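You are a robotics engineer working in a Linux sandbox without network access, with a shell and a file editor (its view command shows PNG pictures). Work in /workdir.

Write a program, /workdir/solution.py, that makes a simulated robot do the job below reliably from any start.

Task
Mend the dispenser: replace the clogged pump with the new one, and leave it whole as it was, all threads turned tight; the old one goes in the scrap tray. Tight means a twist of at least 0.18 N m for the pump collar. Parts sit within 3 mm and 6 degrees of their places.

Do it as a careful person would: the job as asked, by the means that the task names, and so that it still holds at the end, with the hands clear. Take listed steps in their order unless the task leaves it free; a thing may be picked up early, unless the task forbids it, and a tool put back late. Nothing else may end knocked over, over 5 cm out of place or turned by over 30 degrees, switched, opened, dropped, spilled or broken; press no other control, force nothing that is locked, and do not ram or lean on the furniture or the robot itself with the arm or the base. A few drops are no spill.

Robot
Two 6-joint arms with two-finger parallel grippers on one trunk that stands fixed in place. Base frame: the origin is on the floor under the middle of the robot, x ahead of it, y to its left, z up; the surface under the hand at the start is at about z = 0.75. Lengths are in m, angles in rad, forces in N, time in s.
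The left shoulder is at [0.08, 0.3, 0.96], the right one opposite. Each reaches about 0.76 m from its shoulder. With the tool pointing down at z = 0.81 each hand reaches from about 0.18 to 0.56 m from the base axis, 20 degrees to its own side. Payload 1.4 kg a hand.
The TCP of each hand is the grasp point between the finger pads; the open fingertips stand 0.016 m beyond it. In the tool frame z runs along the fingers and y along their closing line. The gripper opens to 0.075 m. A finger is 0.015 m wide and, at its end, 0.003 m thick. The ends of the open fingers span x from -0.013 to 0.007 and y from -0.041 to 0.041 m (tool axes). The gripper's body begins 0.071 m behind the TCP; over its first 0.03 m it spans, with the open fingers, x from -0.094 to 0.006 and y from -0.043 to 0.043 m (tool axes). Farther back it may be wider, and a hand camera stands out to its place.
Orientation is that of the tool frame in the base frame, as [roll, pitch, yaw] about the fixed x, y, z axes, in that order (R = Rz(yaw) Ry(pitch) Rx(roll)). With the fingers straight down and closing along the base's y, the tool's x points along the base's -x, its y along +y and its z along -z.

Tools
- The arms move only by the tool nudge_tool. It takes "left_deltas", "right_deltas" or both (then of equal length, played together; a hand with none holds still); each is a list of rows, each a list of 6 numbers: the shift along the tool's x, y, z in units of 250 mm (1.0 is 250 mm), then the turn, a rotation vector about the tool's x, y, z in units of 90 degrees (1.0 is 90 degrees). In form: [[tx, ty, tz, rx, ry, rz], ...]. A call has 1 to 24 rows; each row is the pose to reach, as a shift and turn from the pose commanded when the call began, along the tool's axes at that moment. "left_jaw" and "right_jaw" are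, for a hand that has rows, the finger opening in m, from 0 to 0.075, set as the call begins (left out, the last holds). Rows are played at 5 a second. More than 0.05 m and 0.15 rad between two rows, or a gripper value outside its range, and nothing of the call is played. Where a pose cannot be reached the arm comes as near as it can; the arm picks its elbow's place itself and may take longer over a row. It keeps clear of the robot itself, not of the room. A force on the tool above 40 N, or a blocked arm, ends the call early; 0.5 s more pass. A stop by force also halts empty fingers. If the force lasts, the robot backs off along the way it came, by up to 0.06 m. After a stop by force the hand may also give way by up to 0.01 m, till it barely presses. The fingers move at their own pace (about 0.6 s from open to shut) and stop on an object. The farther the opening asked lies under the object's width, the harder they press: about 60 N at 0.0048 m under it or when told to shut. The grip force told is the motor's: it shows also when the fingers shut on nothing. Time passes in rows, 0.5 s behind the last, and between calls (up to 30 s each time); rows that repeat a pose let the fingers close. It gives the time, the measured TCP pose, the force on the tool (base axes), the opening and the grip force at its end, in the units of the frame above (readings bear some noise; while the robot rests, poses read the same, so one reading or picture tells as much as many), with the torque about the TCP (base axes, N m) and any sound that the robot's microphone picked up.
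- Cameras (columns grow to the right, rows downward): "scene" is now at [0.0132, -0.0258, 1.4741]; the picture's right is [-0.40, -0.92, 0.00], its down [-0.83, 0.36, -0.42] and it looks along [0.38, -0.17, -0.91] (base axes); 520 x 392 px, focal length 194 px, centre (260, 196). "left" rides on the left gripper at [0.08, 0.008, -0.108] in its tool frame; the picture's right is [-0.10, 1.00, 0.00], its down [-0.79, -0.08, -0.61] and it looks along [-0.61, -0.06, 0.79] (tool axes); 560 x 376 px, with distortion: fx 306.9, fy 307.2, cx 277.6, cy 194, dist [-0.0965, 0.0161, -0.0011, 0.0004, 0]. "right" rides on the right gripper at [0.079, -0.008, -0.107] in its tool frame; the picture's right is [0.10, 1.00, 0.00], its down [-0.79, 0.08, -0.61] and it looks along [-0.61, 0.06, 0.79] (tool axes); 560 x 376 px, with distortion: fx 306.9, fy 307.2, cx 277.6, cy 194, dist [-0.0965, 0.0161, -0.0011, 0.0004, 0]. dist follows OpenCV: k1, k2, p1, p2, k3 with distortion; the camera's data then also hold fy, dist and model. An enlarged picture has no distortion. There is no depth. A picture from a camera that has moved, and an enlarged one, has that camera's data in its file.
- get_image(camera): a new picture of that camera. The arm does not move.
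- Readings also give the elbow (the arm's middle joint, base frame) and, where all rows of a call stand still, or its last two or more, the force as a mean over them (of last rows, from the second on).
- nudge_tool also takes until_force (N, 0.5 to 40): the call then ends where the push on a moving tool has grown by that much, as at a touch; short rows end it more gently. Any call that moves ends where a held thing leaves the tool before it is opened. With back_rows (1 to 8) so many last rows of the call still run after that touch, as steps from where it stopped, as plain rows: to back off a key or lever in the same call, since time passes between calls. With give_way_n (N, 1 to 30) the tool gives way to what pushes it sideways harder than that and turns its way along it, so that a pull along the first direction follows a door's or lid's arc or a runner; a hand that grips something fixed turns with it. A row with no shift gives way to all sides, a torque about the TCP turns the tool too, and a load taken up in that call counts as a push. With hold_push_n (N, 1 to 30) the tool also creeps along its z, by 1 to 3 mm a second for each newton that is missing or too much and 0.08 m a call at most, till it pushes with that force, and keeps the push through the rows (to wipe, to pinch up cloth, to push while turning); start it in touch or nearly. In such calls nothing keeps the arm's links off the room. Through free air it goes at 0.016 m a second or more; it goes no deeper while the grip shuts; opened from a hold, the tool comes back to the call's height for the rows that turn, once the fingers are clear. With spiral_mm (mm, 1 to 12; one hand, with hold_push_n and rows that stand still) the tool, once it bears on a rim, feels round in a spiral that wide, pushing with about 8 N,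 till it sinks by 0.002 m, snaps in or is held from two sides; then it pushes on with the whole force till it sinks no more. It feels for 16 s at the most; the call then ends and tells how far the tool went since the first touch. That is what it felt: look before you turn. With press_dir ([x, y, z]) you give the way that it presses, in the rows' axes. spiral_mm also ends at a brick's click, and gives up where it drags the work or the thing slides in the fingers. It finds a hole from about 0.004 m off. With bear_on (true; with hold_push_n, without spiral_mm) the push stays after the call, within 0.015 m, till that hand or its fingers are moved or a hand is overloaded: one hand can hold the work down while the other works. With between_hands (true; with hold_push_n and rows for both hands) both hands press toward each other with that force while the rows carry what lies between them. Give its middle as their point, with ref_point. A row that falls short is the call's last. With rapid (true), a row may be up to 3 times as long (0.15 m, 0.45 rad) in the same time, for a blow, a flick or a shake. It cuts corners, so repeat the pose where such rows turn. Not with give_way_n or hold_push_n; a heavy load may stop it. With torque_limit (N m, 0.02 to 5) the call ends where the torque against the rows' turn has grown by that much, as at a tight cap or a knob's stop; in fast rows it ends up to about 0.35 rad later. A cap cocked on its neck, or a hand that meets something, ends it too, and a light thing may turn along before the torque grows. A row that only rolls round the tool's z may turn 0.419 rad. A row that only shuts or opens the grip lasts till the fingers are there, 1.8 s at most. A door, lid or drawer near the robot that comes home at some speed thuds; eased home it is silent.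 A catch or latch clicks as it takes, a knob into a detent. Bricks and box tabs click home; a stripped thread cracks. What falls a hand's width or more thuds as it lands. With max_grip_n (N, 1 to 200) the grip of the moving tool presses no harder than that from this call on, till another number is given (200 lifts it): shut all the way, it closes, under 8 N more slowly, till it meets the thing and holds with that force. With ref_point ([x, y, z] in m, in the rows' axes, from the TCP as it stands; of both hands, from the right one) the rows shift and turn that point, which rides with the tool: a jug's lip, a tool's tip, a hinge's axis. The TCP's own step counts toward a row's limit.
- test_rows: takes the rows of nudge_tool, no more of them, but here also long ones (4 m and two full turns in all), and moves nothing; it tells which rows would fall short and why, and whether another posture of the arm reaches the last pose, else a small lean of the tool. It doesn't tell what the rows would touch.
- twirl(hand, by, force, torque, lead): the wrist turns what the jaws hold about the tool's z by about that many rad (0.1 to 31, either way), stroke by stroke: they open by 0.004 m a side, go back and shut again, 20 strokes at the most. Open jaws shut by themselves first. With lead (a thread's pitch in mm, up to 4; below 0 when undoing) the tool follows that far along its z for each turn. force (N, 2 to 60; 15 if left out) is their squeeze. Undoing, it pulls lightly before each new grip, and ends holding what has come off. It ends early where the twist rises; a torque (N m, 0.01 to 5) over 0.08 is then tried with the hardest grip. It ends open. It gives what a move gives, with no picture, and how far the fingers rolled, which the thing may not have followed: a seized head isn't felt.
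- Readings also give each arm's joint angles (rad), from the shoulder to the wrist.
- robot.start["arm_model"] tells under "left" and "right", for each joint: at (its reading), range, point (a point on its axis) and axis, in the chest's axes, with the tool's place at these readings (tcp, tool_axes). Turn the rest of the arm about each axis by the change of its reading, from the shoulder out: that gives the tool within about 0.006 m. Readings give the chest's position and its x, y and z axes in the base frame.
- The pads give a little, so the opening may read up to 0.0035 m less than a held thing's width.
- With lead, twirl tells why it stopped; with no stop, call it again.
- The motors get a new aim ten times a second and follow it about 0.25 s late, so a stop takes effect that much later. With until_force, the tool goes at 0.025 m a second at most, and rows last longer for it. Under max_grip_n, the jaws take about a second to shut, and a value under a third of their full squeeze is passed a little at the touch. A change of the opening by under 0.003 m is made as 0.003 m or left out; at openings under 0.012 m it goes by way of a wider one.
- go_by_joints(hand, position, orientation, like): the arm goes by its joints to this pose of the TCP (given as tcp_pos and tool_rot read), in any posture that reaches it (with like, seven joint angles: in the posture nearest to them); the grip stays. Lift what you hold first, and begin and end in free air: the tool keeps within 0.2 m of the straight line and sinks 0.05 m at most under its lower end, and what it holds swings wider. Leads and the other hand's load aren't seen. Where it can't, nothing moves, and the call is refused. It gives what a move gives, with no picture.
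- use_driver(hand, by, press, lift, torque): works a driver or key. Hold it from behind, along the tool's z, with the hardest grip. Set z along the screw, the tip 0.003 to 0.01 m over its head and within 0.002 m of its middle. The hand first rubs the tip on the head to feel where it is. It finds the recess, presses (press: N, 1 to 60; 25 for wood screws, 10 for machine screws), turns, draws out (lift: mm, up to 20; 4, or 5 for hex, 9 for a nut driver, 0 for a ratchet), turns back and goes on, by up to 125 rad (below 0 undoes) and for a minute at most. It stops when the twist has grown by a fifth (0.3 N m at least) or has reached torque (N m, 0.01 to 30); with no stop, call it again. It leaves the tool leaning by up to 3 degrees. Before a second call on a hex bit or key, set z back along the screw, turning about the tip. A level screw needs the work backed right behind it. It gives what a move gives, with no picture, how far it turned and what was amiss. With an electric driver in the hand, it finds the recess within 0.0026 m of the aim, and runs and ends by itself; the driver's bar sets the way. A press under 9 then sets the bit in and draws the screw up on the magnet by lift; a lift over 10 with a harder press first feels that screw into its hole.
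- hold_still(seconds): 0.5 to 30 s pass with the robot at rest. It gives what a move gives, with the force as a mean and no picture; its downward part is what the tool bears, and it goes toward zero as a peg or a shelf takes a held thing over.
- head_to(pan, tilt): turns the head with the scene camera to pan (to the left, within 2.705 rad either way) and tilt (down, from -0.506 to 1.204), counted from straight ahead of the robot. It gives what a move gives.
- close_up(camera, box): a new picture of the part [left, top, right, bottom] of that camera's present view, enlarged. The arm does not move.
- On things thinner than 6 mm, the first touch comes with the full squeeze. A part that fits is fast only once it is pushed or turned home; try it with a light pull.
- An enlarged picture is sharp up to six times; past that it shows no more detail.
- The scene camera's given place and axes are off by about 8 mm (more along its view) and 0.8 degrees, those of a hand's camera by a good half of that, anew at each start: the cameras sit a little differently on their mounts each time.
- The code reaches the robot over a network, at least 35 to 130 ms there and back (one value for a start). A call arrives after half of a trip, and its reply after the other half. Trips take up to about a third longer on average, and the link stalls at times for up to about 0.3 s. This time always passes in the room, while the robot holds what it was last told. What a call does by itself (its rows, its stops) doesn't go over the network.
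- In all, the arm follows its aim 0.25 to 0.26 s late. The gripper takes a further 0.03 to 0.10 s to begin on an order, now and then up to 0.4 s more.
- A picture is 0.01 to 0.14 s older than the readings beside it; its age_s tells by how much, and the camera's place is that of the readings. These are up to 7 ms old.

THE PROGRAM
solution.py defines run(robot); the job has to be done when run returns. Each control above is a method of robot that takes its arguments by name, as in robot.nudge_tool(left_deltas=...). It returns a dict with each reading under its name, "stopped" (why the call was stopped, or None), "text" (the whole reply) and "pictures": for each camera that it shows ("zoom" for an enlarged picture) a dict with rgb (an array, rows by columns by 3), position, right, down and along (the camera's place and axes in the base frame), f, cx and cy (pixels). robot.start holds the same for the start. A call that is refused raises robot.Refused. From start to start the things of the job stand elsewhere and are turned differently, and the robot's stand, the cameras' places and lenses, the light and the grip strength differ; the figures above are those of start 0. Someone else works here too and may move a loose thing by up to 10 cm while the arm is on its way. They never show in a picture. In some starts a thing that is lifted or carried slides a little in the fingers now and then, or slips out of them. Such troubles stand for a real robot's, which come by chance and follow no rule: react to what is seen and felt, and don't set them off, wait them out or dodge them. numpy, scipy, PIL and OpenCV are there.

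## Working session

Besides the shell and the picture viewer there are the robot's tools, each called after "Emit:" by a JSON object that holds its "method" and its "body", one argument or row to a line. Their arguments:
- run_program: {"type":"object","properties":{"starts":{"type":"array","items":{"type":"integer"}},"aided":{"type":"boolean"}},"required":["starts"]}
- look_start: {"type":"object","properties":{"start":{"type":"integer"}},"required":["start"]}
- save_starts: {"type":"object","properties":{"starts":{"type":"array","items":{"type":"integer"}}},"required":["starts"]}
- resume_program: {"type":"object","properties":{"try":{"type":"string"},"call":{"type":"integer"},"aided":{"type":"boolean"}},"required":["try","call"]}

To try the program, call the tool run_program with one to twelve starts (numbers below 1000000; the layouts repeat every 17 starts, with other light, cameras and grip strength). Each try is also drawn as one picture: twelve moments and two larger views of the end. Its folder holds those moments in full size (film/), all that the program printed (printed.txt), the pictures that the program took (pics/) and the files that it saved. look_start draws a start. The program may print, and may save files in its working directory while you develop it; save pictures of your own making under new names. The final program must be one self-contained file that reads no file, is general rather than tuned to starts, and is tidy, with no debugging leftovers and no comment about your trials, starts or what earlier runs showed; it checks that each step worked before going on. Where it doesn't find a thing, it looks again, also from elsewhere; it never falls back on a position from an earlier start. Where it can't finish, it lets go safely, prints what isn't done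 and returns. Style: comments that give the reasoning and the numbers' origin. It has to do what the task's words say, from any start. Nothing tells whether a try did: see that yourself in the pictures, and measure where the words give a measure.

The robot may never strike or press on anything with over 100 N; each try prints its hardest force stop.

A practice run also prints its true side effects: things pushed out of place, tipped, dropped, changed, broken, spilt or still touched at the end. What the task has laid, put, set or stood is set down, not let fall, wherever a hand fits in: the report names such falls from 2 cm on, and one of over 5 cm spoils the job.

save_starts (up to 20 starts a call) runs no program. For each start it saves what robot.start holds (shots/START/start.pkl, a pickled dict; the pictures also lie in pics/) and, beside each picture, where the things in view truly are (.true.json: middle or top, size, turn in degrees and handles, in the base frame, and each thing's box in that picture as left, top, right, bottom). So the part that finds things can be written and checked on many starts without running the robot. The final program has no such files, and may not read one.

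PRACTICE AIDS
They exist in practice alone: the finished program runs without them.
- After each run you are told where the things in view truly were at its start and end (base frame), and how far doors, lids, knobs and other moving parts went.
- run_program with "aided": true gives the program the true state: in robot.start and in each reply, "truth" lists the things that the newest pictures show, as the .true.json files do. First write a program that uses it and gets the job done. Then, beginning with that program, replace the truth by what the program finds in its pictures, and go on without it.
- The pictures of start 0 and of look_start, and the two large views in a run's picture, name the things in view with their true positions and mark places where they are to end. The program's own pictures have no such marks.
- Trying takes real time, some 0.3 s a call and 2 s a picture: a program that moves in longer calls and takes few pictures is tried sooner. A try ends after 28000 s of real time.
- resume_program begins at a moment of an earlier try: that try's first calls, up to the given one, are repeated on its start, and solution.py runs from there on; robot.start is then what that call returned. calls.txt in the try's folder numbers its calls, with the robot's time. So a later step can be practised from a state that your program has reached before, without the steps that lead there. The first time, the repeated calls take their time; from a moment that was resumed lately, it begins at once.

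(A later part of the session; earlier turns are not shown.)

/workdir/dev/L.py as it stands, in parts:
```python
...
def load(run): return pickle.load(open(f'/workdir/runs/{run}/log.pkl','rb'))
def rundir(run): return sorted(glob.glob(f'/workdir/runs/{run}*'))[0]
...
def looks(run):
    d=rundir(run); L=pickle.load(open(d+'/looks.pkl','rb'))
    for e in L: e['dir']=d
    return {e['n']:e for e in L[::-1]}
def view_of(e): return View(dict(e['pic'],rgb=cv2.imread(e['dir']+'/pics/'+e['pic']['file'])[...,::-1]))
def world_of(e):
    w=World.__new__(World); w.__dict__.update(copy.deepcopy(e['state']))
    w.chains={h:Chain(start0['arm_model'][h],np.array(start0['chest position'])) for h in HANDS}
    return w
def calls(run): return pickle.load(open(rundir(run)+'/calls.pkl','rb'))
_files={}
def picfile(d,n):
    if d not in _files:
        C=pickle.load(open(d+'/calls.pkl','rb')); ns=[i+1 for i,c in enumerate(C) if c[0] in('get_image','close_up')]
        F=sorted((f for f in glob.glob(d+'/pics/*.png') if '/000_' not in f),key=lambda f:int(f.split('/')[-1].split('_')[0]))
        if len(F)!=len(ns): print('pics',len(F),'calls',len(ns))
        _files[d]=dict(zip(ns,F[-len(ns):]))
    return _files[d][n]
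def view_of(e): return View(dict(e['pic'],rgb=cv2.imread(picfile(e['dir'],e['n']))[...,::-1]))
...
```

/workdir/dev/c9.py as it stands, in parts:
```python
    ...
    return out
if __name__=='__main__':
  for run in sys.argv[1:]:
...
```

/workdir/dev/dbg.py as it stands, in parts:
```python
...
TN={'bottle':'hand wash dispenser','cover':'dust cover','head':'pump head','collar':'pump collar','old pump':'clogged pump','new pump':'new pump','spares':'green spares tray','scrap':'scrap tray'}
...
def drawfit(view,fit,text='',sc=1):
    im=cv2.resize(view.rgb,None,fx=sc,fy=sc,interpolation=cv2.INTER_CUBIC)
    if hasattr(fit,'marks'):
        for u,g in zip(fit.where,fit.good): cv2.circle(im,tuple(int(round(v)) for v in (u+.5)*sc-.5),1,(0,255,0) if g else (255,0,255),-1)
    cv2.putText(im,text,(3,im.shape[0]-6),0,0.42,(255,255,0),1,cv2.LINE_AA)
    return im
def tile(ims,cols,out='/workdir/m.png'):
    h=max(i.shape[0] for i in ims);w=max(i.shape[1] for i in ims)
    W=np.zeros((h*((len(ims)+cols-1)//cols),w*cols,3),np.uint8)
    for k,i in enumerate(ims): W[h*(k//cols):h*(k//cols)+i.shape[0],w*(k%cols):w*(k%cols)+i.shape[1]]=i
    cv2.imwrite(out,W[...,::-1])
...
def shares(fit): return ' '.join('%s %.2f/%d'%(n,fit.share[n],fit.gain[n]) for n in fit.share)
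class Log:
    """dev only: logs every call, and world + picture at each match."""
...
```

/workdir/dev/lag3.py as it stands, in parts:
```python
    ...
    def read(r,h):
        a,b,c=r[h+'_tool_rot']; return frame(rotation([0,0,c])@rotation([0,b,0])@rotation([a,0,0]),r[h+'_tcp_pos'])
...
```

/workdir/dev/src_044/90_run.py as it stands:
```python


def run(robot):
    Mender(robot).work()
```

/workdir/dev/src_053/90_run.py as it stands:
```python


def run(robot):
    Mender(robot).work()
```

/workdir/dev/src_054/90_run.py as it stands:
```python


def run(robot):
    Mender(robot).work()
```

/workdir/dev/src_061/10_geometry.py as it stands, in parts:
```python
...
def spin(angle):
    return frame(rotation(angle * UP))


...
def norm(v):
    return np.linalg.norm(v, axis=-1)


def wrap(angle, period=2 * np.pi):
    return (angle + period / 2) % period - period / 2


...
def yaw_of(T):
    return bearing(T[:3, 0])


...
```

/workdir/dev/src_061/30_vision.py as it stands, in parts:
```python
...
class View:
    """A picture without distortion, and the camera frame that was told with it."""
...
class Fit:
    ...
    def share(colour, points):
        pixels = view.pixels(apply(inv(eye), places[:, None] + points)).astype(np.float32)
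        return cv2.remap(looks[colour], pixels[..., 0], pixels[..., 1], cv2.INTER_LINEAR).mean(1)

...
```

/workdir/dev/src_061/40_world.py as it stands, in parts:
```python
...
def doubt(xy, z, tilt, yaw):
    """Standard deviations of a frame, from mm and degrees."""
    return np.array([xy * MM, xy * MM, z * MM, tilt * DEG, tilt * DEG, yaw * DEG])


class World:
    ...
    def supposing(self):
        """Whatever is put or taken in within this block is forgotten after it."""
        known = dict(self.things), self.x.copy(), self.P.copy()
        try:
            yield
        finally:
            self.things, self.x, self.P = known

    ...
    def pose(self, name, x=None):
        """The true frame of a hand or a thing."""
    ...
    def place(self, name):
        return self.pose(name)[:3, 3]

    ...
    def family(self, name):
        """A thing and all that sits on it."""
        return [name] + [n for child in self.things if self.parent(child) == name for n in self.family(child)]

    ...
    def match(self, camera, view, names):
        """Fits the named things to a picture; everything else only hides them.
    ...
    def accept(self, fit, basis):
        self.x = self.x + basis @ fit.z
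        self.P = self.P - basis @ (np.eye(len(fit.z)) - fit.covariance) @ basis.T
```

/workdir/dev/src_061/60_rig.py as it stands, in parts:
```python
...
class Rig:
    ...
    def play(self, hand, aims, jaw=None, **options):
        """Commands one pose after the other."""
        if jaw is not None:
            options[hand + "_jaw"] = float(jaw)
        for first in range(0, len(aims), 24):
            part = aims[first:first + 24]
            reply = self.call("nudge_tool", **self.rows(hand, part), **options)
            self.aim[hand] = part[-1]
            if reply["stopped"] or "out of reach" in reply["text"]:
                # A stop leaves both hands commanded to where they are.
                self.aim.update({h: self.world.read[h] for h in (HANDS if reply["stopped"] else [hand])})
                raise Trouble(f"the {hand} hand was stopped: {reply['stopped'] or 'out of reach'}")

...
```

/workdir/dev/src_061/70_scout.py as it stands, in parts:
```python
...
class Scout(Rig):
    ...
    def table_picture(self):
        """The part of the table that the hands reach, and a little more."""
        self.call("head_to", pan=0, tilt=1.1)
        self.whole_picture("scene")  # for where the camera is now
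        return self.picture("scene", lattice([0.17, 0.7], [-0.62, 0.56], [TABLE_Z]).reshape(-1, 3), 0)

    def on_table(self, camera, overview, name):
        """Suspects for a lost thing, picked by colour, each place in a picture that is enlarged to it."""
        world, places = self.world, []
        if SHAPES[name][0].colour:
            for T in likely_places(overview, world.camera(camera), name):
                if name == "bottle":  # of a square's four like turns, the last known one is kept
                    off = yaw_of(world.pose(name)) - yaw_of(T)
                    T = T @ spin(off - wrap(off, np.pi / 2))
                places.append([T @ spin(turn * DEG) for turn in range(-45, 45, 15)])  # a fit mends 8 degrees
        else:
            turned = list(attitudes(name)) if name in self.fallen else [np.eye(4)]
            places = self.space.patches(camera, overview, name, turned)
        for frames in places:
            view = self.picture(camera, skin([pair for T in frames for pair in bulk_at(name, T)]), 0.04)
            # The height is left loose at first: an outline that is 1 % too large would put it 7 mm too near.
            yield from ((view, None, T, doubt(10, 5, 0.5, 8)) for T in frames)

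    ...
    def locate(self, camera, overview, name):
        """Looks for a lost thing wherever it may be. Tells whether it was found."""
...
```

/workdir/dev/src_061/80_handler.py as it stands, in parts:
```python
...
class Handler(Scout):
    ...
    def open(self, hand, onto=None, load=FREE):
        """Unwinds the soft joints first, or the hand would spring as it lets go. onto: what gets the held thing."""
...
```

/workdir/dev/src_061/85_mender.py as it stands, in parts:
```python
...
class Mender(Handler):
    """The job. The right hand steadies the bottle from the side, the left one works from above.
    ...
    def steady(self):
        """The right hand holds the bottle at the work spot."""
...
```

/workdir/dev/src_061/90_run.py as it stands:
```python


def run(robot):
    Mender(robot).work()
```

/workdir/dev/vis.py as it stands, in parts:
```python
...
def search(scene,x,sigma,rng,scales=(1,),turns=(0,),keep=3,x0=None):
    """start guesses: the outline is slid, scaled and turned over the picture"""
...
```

```bash
cd /workdir/dev; cat > first.py <<'EOF'
# replays the first survey of logged runs offline
from L import *
import os,re
Log.say=lambda *a:0
def pic(f): return dict(json.load(open(f[:-4]+'.json')),rgb=cv2.imread(f)[...,::-1])
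def one(d,zd):
    C=pickle.load(open(d+'/calls.pkl','rb')); lay=int(d.split('start')[-1])%17
    tr={t['name']:t for t in json.load(open(glob.glob(f'/workdir/shots/{lay}/**/*scene*.true.json',recursive=True)[0]))}
    k0=next(i for i,c in enumerate(C) if c[0]=='head_to'); k1=next(i for i,c in enumerate(C) if i>k0 and c[0]=='nudge_tool')
    zooms=[(np.array(c[1]['box']),picfile(d,i+1)) for i,c in enumerate(C) if k0<i<k1 and c[0]=='close_up']
    class R(NoRobot):
        start=dict(start0,pictures={c:pic(f'{d}/pics/000_{c}.png') for c in('scene','left','right')})
        def head_to(**k): return C[k0][2]
        def get_image(camera): return dict(text='',pictures={camera:pic(picfile(d,k0+2))})
        def close_up(camera,box): return dict(text='',pictures={'zoom':pic(min(zooms,key=lambda z:norm(z[0]-box))[1])})
    m=Mender(R); ov=m.table_picture(); out=[]
    for name in('scrap','spares','bottle'):
        Log.pic=None; got=m.locate('scene',ov,name); t=tr.get(TN[name]); T=m.world.pose(name)
        out.append((name,got,None if t is None else (np.round((T[:2,3]-t['centre'][:2])*1e3).tolist(),round(wrap(yaw_of(T)-t['yaw']*DEG,np.pi/2)/DEG))))
    return out,np.round(m.world.x[m.world.slots['scene']][2]*1e3)
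if __name__=='__main__':
    from multiprocessing import Pool
    ds=[d for r in sys.argv[1:] for d in sorted(glob.glob(f'/workdir/runs/{r}*')) if os.path.exists(d+'/calls.pkl')]
    def f(d):
        try: return one(d,0)
        except Exception as e: return repr(e)
    with Pool(os.cpu_count()) as p: res=p.map(f,ds)
    E=[]
    for d,r in zip(ds,res):
        if isinstance(r,str): print(d[-12:],r); continue
        e=[(norm(x[2][0]),abs(x[2][1])) if x[1] and x[2] else (99,99) for x in r[0]]; E.append(e)
        if max(x[1] for x in e)>5 or max(x[0] for x in e)>32: print(d[-12:],r)
    print(len(E),'mean',np.mean(E,0).round(1).tolist(),'max',np.max(E,0).tolist())
EOF
nproc; time PYTHONPATH=.:$PYTHONPATH python3 first.py 033 038 043 051 053 054 059 061 2>&1 | cut -c1-220 | tail -30
```

```text
2
054_start109 TypeError("string indices must be integers, not 'str'")
054_start110 TypeError("string indices must be integers, not 'str'")
054_start111 TypeError("string indices must be integers, not 'str'")
054_start112 TypeError("string indices must be integers, not 'str'")
054_start113 TypeError("string indices must be integers, not 'str'")
054_start114 TypeError("string indices must be integers, not 'str'")
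054_start115 TypeError("string indices must be integers, not 'str'")
059_start116 TypeError("string indices must be integers, not 'str'")
059_start127 TypeError("string indices must be integers, not 'str'")
061_start117 TypeError("string indices must be integers, not 'str'")
061_start118 TypeError("string indices must be integers, not 'str'")
061_start119 TypeError("string indices must be integers, not 'str'")
061_start120 TypeError("string indices must be integers, not 'str'")
061_start121 TypeError("string indices must be integers, not 'str'")
061_start122 TypeError("string indices must be integers, not 'str'")
061_start123 TypeError("string indices must be integers, not 'str'")
061_start124 TypeError("string indices must be integers, not 'str'")
061_start125 TypeError("string indices must be integers, not 'str'")
061_start126 TypeError("string indices must be integers, not 'str'")
Traceback (most recent call last):
  File "/workdir/dev/first.py", line 33, in <module>
    print(len(E),'mean',np.mean(E,0).round(1).tolist(),'max',np.max(E,0).tolist())
                                                             ~~~~~~^^^^^
ValueError: zero-size array to reduction operation maximum which has no identity
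real	0m0.680s
user	0m0.962s
sys	0m0.100s
```

```bash
cd /workdir/dev; f=$(find ../shots/3 -name '*scene*.true.json' | head -1); head -c 700 $f
```

```text
{"time_s": 0.0, "things": [{"name": "hand wash dispenser", "centre": [0.434, -0.132, 0.81], "size": [0.058, 0.058, 0.121], "yaw": -73.0, "tilt": 0, "foot_top_z": [0.75, 0.871], "box": [270, 219, 292, 247]}, {"name": "new pump", "centre": [0.547, 0.206, 0.826], "size": [0.027, 0.027, 0.136], "yaw": -64.0, "tilt": 0, "foot_top_z": [0.758, 0.894], "box": [172, 197, 181, 211]}, {"name": "pump head", "centre": [0.43, -0.133, 0.904], "size": [0.022, 0.03, 0.022], "yaw": -73.0, "tilt": 0, "foot_top_z": [0.893, 0.915], "box": [279, 208, 287, 218]}, {"name": "pump collar", "centre": [0.434, -0.132, 0.867], "size": [0.038, 0.038, 0.021], "yaw": -73.0, "tilt": 0, "foot_top_z": [0.857, 0.878], "box": [2
```

```bash
cd /workdir/dev; sed -i "s/recursive=True)\[0\]))}/recursive=True)[0]))['things']}/" first.py; time PYTHONPATH=.:$PYTHONPATH python3 first.py 033 038 043 051 053 054 059 061 2>&1 | cut -c1-220 | tail -30
```

```text
/038_start83 FileNotFoundError(2, 'No such file or directory')
053_start105 ([('scrap', True, ([-3.0, 46.0], 0)), ('spares', True, ([5.0, 32.0], 1)), ('bottle', True, ([2.0, 33.0], -5))], np.float64(0.0))
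059_start116 ([('scrap', True, ([21.0, 35.0], 0)), ('spares', True, ([-7.0, 28.0], 2)), ('bottle', True, ([-1.0, 26.0], 2))], np.float64(-11.0))
061_start122 ([('scrap', True, ([-5.0, 16.0], -2)), ('spares', True, ([13.0, -1.0], 0)), ('bottle', True, ([4.0, 6.0], 30))], np.float64(6.0))
061_start126 ([('scrap', True, ([8.0, 35.0], 0)), ('spares', True, ([-8.0, 38.0], 2)), ('bottle', True, ([-3.0, 33.0], 3))], np.float64(-17.0))
36 mean [[16.2, 0.5], [15.0, 0.5], [12.8, 1.9]] max [[46.09772228646444, 2.0], [38.8329756778952, 2.0], [33.13608305156178, 30.0]]
real	6m26.506s
user	12m23.873s
sys	0m4.358s
```

```bash
cd /workdir/dev; sed -i 's/doubt(10, 5, 0.5, 8)) for T in frames/doubt(10, 12, 0.5, 8)) for T in frames/' ../src/70_scout.py; time PYTHONPATH=.:$PYTHONPATH python3 first.py 033 038 043 051 053 054 059 061 2>&1 | cut -c1-220 | tail -30
```

```text
/038_start83 FileNotFoundError(2, 'No such file or directory')
053_start105 ([('scrap', True, ([-3.0, 46.0], 0)), ('spares', True, ([5.0, 33.0], 1)), ('bottle', True, ([1.0, 34.0], -3))], np.float64(-3.0))
054_start107 ([('scrap', True, ([25.0, -10.0], -1)), ('spares', True, ([17.0, -30.0], 0)), ('bottle', True, ([17.0, -27.0], -7))], np.float64(-6.0))
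059_start116 ([('scrap', True, ([21.0, 35.0], 1)), ('spares', True, ([23.0, 47.0], 1)), ('bottle', True, ([18.0, 34.0], -1))], np.float64(-12.0))
061_start122 ([('scrap', True, ([-5.0, 16.0], -2)), ('spares', True, ([14.0, -0.0], 0)), ('bottle', True, ([5.0, 6.0], 28))], np.float64(4.0))
36 mean [[14.6, 0.6], [14.3, 0.4], [12.1, 2.2]] max [[46.09772228646444, 2.0], [52.32590180780452, 2.0], [38.47076812334269, 28.0]]
real	7m8.360s
user	13m46.865s
sys	0m6.754s
```

```bash
cd /workdir/dev; cat > /tmp/a.py <<'EOF'
from L import *
d=rundir('061_start122')
E=[dict(e,dir=d) for e in pickle.load(open(d+'/looks.pkl','rb')) if e['n']==16]
f=picfile(d,14); v=View(dict(json.load(open(f[:-4]+'.json')),rgb=cv2.imread(f)[...,::-1]))
ims=[]
for zd in (5,12,25):
  for e in E[:3]:
    w=world_of(e); w.put('bottle',None,w.pose('bottle'),doubt(10,zd,.5,8)); fit,b=w.match('scene',v,e['names']); y0=round(yaw_of(w.pose('bottle'))/DEG); w.accept(fit,b)
    print(zd,y0,np.round(w.place('bottle')*1e3),round(yaw_of(w.pose('bottle'))/DEG),'z2 %.0f'%(fit.z@fit.z),shares(fit))
    if y0==-75: ims.append(drawfit(v,fit,'',2)[60:620,380:800])
tile(ims[:3],3)
EOF
PYTHONPATH=.:$PYTHONPATH python3 /tmp/a.py; sed -n '/^SHAPES/,/^}/p' ../src/20_shapes.py; sed -n '/^def likeness/,/^class/p;/^COLOURS/,/}/p' ../src/30_vision.py
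```

```text
5 -75 [ 439. -126.  748.] -74 z2 3 bottle 0.42/4 old pump 0.50/0 collar 0.79/16 head 0.68/14 cover 0.37/1
5 -60 [ 438. -126.  749.] -61 z2 3 bottle 0.39/0 old pump 0.50/0 collar 0.79/15 head 0.74/17 cover 0.41/2
5 -45 [ 439. -126.  748.] -43 z2 3 bottle 0.50/7 old pump 0.50/0 collar 0.81/16 head 0.65/12 cover 0.35/1
12 -75 [ 443. -126.  741.] -74 z2 5 bottle 0.49/9 old pump 1.00/0 collar 0.89/18 head 0.88/21 cover 0.52/8
12 -60 [ 442. -127.  743.] -65 z2 4 bottle 0.43/3 old pump 1.00/0 collar 0.86/16 head 0.83/20 cover 0.43/4
12 -45 [ 442. -126.  743.] -46 z2 4 bottle 0.59/11 old pump 1.00/0 collar 0.88/17 head 0.77/16 cover 0.47/6
25 -75 [ 444. -127.  738.] -74 z2 5 bottle 0.52/11 old pump 1.00/0 collar 0.90/18 head 0.92/23 cover 0.58/11
25 -60 [ 444. -127.  739.] -65 z2 5 bottle 0.46/5 old pump 1.00/0 collar 0.91/18 head 0.83/20 cover 0.51/8
25 -45 [ 443. -127.  739.] -47 z2 5 bottle 0.59/11 old pump 1.00/0 collar 0.91/18 head 0.80/17 cover 0.58/10
SHAPES = {
    # Body, the ring that takes the cover, the neck and its mouth.
    "bottle": [slab((0, 27, 27, 8), (2, 29, 29, 10), (92.5, 29, 29, 10), (95, 27.7, 27.7, 13), colour="teal"),
               lathe((95, 23.8), (101.6, 23.8), (102.5, 22.8), weight=0.5),
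               lathe((102, 14), (121, 14), weight=0.5), lathe((120.9, 10), (121.1, 10), weight=0.5)],
    "cover": [lathe((0, 27), (78, 27), clear=True, creases=[1], weight=0.6)],
    "head": [lathe((-0.4, 11.1), (20.4, 11.1), (22, 9.7), creases=[2]), NOZZLE],
    # Body, and the rims of its two holes.
    "collar": [lathe((0, 19), (19.5, 19), (21, 18.2), creases=[2], weight=0.6),
               *(lathe((z - 0.1, r), (z + 0.1, r), weight=0.6, clear=True) for z, r in ((21, 8), (0, 14.6)))],
    "old pump": PUMP,
    "new pump": PUMP,
    "spares": [slab((0, 51.4, 51.4, 8), (16, 55, 55, 9), colour="green"),
               box((-21.8, 21.8), (-21.8, 21.8), (3, 86), creases=[1], weight=0.4)],  # the block with the new pump
    "scrap": [slab((0, 91.7, 56.7, 8), (17, 95, 60, 10), (18, 94.5, 59.5, 10), colour="red", creases=[1],
                   clear=True)],
}
def likeness(colour, rgb):
    """0 to 1. Ratios of channels are used as they hold in light and in shadow."""
    r, g, b = np.moveaxis(rgb + 4.0, -1, 0)
    rg, gb = np.log(r / g), np.log(g / b)
    if colour == "teal":  # in its own shadow it is lit by the table, and takes on some of that colour
        dark = soft((45 - r) / 6)
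        return (soft((0.24 + 0.07 * dark - np.abs(gb - rg - 0.48 - 0.07 * dark)) / 0.04)
                * soft((0.62 + 0.3 * dark - gb) / 0.06) * soft((0.24 - rg) / 0.04))
    if colour == "green":
        return soft((-rg - 0.15) / 0.06) * soft((gb - 0.4) / 0.06)
    if colour == "red":
        return soft((rg - 0.55) / 0.08) * soft((0.55 - gb) / 0.08)
    if colour == "wood":
        return soft((rg - 0.1) / 0.04) * soft((0.8 - rg) / 0.05) * soft((gb - 0.65) / 0.08)
    return soft((85 - r) / 10) * soft((0.6 - gb) / 0.1)  # black


class View:
```

View /workdir/m.png

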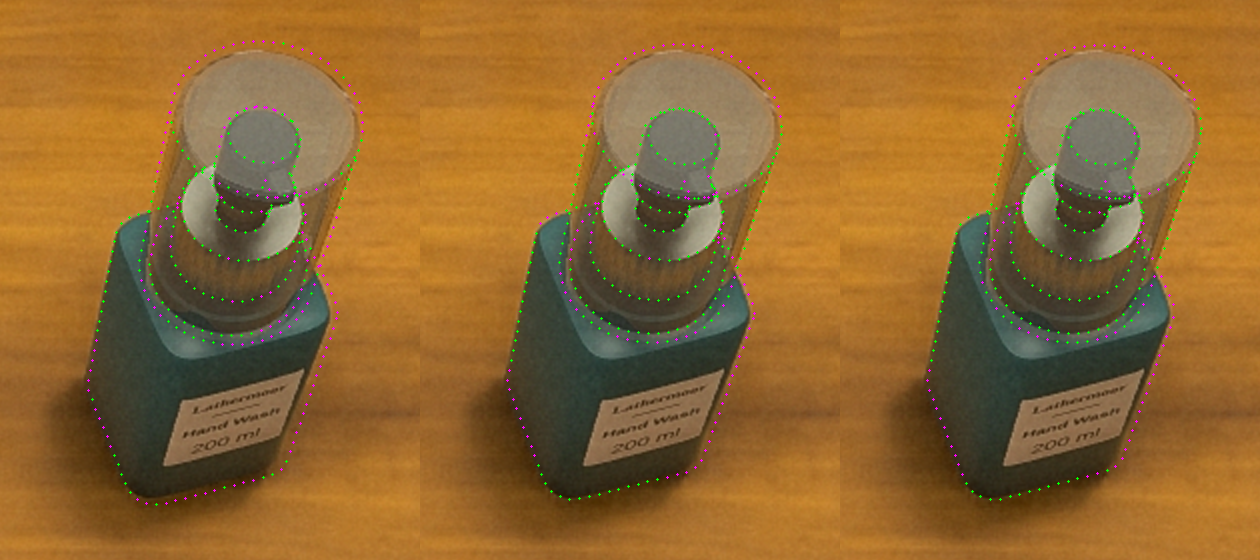

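```bash
cd /workdir/dev; sed -i 's/doubt(10, 12, 0.5, 8)) for T in frames/doubt(10, 5, 0.5, 8)) for T in frames/' ../src/70_scout.py; cat > /tmp/a.py <<'EOF'
import glob,re,numpy as np
R=[]
for d in sorted(glob.glob('/workdir/runs/0[3-6][13489]_*')):
    try: t=open(d+'/log.txt').read()
    except: continue
    if '>> survey  @2' not in t[:600]: continue
    m=re.search(r'>> steady.*?\n(.*?)max_grip',t,re.S)
    if not m: continue
    c={}
    for n,s,g in re.findall(r'#(\d+) look \w+ x[\d.]+ z2 \d+ bottle ([\d.]+)/(-?\d+)',m[1]): c[n]=max(c.get(n,(0,0)),(float(s),int(g)))
    R.append((list(c.values()),d[-12:]))
for v,d in sorted(R)[:14]: print(d,v)
print(len(R))
EOF
python3 /tmp/a.py
```

```text
061_start122 [(0.61, 16), (0.57, 12), (0.73, 36), (0.67, 30)]
/033_start83 [(0.62, 29), (0.96, 45), (0.84, 59), (0.84, 60)]
059_start116 [(0.65, 26), (0.79, 33), (0.78, 60), (0.87, 70)]
054_start108 [(0.73, 39), (0.92, 58), (0.97, 87), (0.92, 85)]
s/043_start7 [(0.79, 38), (0.84, 37), (0.87, 67), (0.77, 58)]
053_start105 [(0.79, 39), (0.91, 59), (0.96, 87), (0.89, 81)]
053_start104 [(0.85, 51), (0.93, 62), (0.94, 86), (0.93, 84)]
/033_start84 [(0.85, 55), (0.95, 50), (0.9, 72), (0.8, 63)]
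/033_start93 [(0.86, 53), (0.79, 45), (0.89, 86), (0.86, 86)]
061_start121 [(0.87, 49), (0.99, 65), (0.94, 84), (0.93, 82)]
051_start103 [(0.89, 39), (0.85, 46), (0.8, 58), (0.75, 62)]
061_start125 [(0.89, 45), (0.93, 54), (0.96, 84), (0.87, 75)]
/033_start85 [(0.9, 46), (0.91, 47), (0.93, 74), (0.89, 75)]
/033_start76 [(0.9, 46), (0.99, 55), (0.85, 81), (0.84, 76)]
36
```

```bash
cd /workdir/dev; cat > /tmp/a.py <<'EOF'
from L import *
import re
Log.say=lambda *a:0
for run,ns in (('061_start122',(21,23,25,30)),('033_start83',None),('059_start116',None),('054_start108',None),('043_start7',None),('061_start121',None)):
    d=rundir(run); t=open(d+'/log.txt').read()
    if not ns: ns=[int(re.search(r'>> steady.*?#(\d+) look',t,re.S)[1])]
    lay=int(run.split('start')[1])%17; tr=json.load(open(glob.glob(f'/workdir/shots/{lay}/**/*scene*.true.json',recursive=True)[0]))['things'][0]
    Ls=looks(run); w0=world_of(Ls[ns[0]])
    for n in ns:
        e=Ls[n]; v=view_of(e); w=world_of(e)
        if n!=ns[0]: w.x,w.P,w.things=w0.x.copy(),w0.P.copy(),dict(w0.things)
        T=w.pose('bottle'); out=[]
        for turn in range(-45,45,15):
            with w.supposing():
                w.put('bottle',None,T@spin(turn*DEG),doubt(12,1,.5,8)); fit,b=w.match(e['camera'],v,w.family('bottle')); w.accept(fit,b)
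                out.append((round(fit.gain['bottle']-.5*fit.z@fit.z),round(fit.share['bottle'],2),round(wrap(yaw_of(w.pose('bottle'))/DEG-tr['yaw'],90)),np.round(w.place('bottle')[:2]*1e3).tolist()))
        print(run,n,tr['centre'],[tuple(map(lambda x:x if isinstance(x,list) else float(x),o)) for o in sorted(out)[::-1][:3]])
EOF
PYTHONPATH=.:$PYTHONPATH python3 /tmp/a.py
```

```text
061_start122 21 [0.434, -0.132, 0.81] [(36.0, 0.97, 3.0, [442.0, -129.0]), (34.0, 0.97, 6.0, [441.0, -127.0]), (25.0, 0.79, -10.0, [445.0, -126.0])]
061_start122 23 [0.434, -0.132, 0.81] [(31.0, 0.88, 8.0, [442.0, -128.0]), (31.0, 0.87, 3.0, [443.0, -130.0]), (25.0, 0.78, -11.0, [444.0, -128.0])]
061_start122 25 [0.434, -0.132, 0.81] [(61.0, 0.94, 6.0, [442.0, -127.0]), (61.0, 0.94, 1.0, [443.0, -128.0]), (50.0, 0.84, -12.0, [441.0, -133.0])]
061_start122 30 [0.434, -0.132, 0.81] [(47.0, 0.89, 2.0, [443.0, -128.0]), (39.0, 0.79, 7.0, [442.0, -128.0]), (37.0, 0.8, -11.0, [442.0, -131.0])]
033_start83 22 [0.394, 0.18, 0.81] [(40.0, 0.81, -7.0, [395.0, 192.0]), (31.0, 0.72, 18.0, [395.0, 195.0]), (27.0, 0.64, -1.0, [391.0, 185.0])]
059_start116 21 [0.451, 0.198, 0.81] [(36.0, 0.78, 2.0, [460.0, 210.0]), (34.0, 0.74, 6.0, [461.0, 211.0]), (17.0, 0.52, -13.0, [457.0, 210.0])]
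054_start108 21 [0.408, 0.053, 0.81] [(41.0, 0.76, 1.0, [414.0, 49.0]), (41.0, 0.76, -3.0, [413.0, 48.0]), (26.0, 0.6, -12.0, [421.0, 47.0])]
043_start7 22 [0.3, 0.167, 0.81] [(39.0, 0.81, 0.0, [294.0, 173.0]), (32.0, 0.72, -8.0, [294.0, 174.0]), (30.0, 0.68, 11.0, [293.0, 176.0])]
061_start121 21 [0.459, 0.171, 0.81] [(49.0, 0.87, 1.0, [462.0, 172.0]), (44.0, 0.81, 9.0, [463.0, 173.0]), (38.0, 0.79, -9.0, [464.0, 172.0])]
```

```bash
cd /workdir; ls; ls src dev; wc -l src/*; cat build.sh
```

```text
build.sh
dev
m.png
m2.png
mont.py
pics
runs
shots
solution.py
src
start0
dev:
006_start1.pkl
006_start6.pkl
L.py
R.pkl
X.pkl
_resume.py
a1.py
a2.py
a3.py
a4.py
a5.py
a6.py
b1.py
base.py
c1.py
c10.py
c11.py
c12.py
c2.py
c9.py
cand.py
d0.py
d1.py
d2.py
d3.py
d4.py
d5.py
d6.py
d7.py
dbg.py
drop.py
e1.py
e10.py
e11.py
e2.py
e3.py
e30.py
e4.py
e5.py
e6.py
e7.py
e9.py
ed.py
ex.py
first.py
fq.py
g1.py
g1x.py
g2.py
go.py
h1.py
ins.py
ins2.py
jump.py
k1.py
k2.py
k3.py
k4.py
kin.py
lag.py
lag2.py
lag3.py
lg.sh
lib.py
map1.py
mc.py
models.py
n1.py
n2.py
o6.txt
ov.py
p1.py
raw.py
reach.py
reg.py
regd.py
resume.py
s1.py
s2.py
s3.py
s5.py
sf.py
show.py
show2.py
slide.py
slip.py
spot.py
src_020
src_022
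src_023
src_033
src_044
src_053
src_054
src_061
src_old
sum.sh
t.sh
t11.py
t51.py
vis.py
wrap.py
x1.py
x2.py
y1.py
z1.py
z2.py
z3.py
z4.py

src:
10_geometry.py
20_shapes.py
30_vision.py
40_world.py
50_space.py
60_rig.py
70_scout.py
80_handler.py
85_mender.py
90_run.py
   194 src/10_geometry.py
   180 src/20_shapes.py
   295 src/30_vision.py
   261 src/40_world.py
   193 src/50_space.py
   120 src/60_rig.py
   162 src/70_scout.py
   251 src/80_handler.py
   696 src/85_mender.py
     4 src/90_run.py
  2356 total
#!/bin/bash
# build.sh            -> final solution.py
# build.sh dev [exp]  -> with logging hooks (and an experiment instead of 90_run.py)
cd /workdir
if [ "$1" = dev ]; then
  cat src/[0-8]*.py dev/dbg.py ${2:-src/90_run.py} dev/wrap.py > solution.py
else cat src/[0-9]*.py > solution.py; fi
python3 -m py_compile solution.py && rm -rf __pycache__ && wc -l solution.py
```

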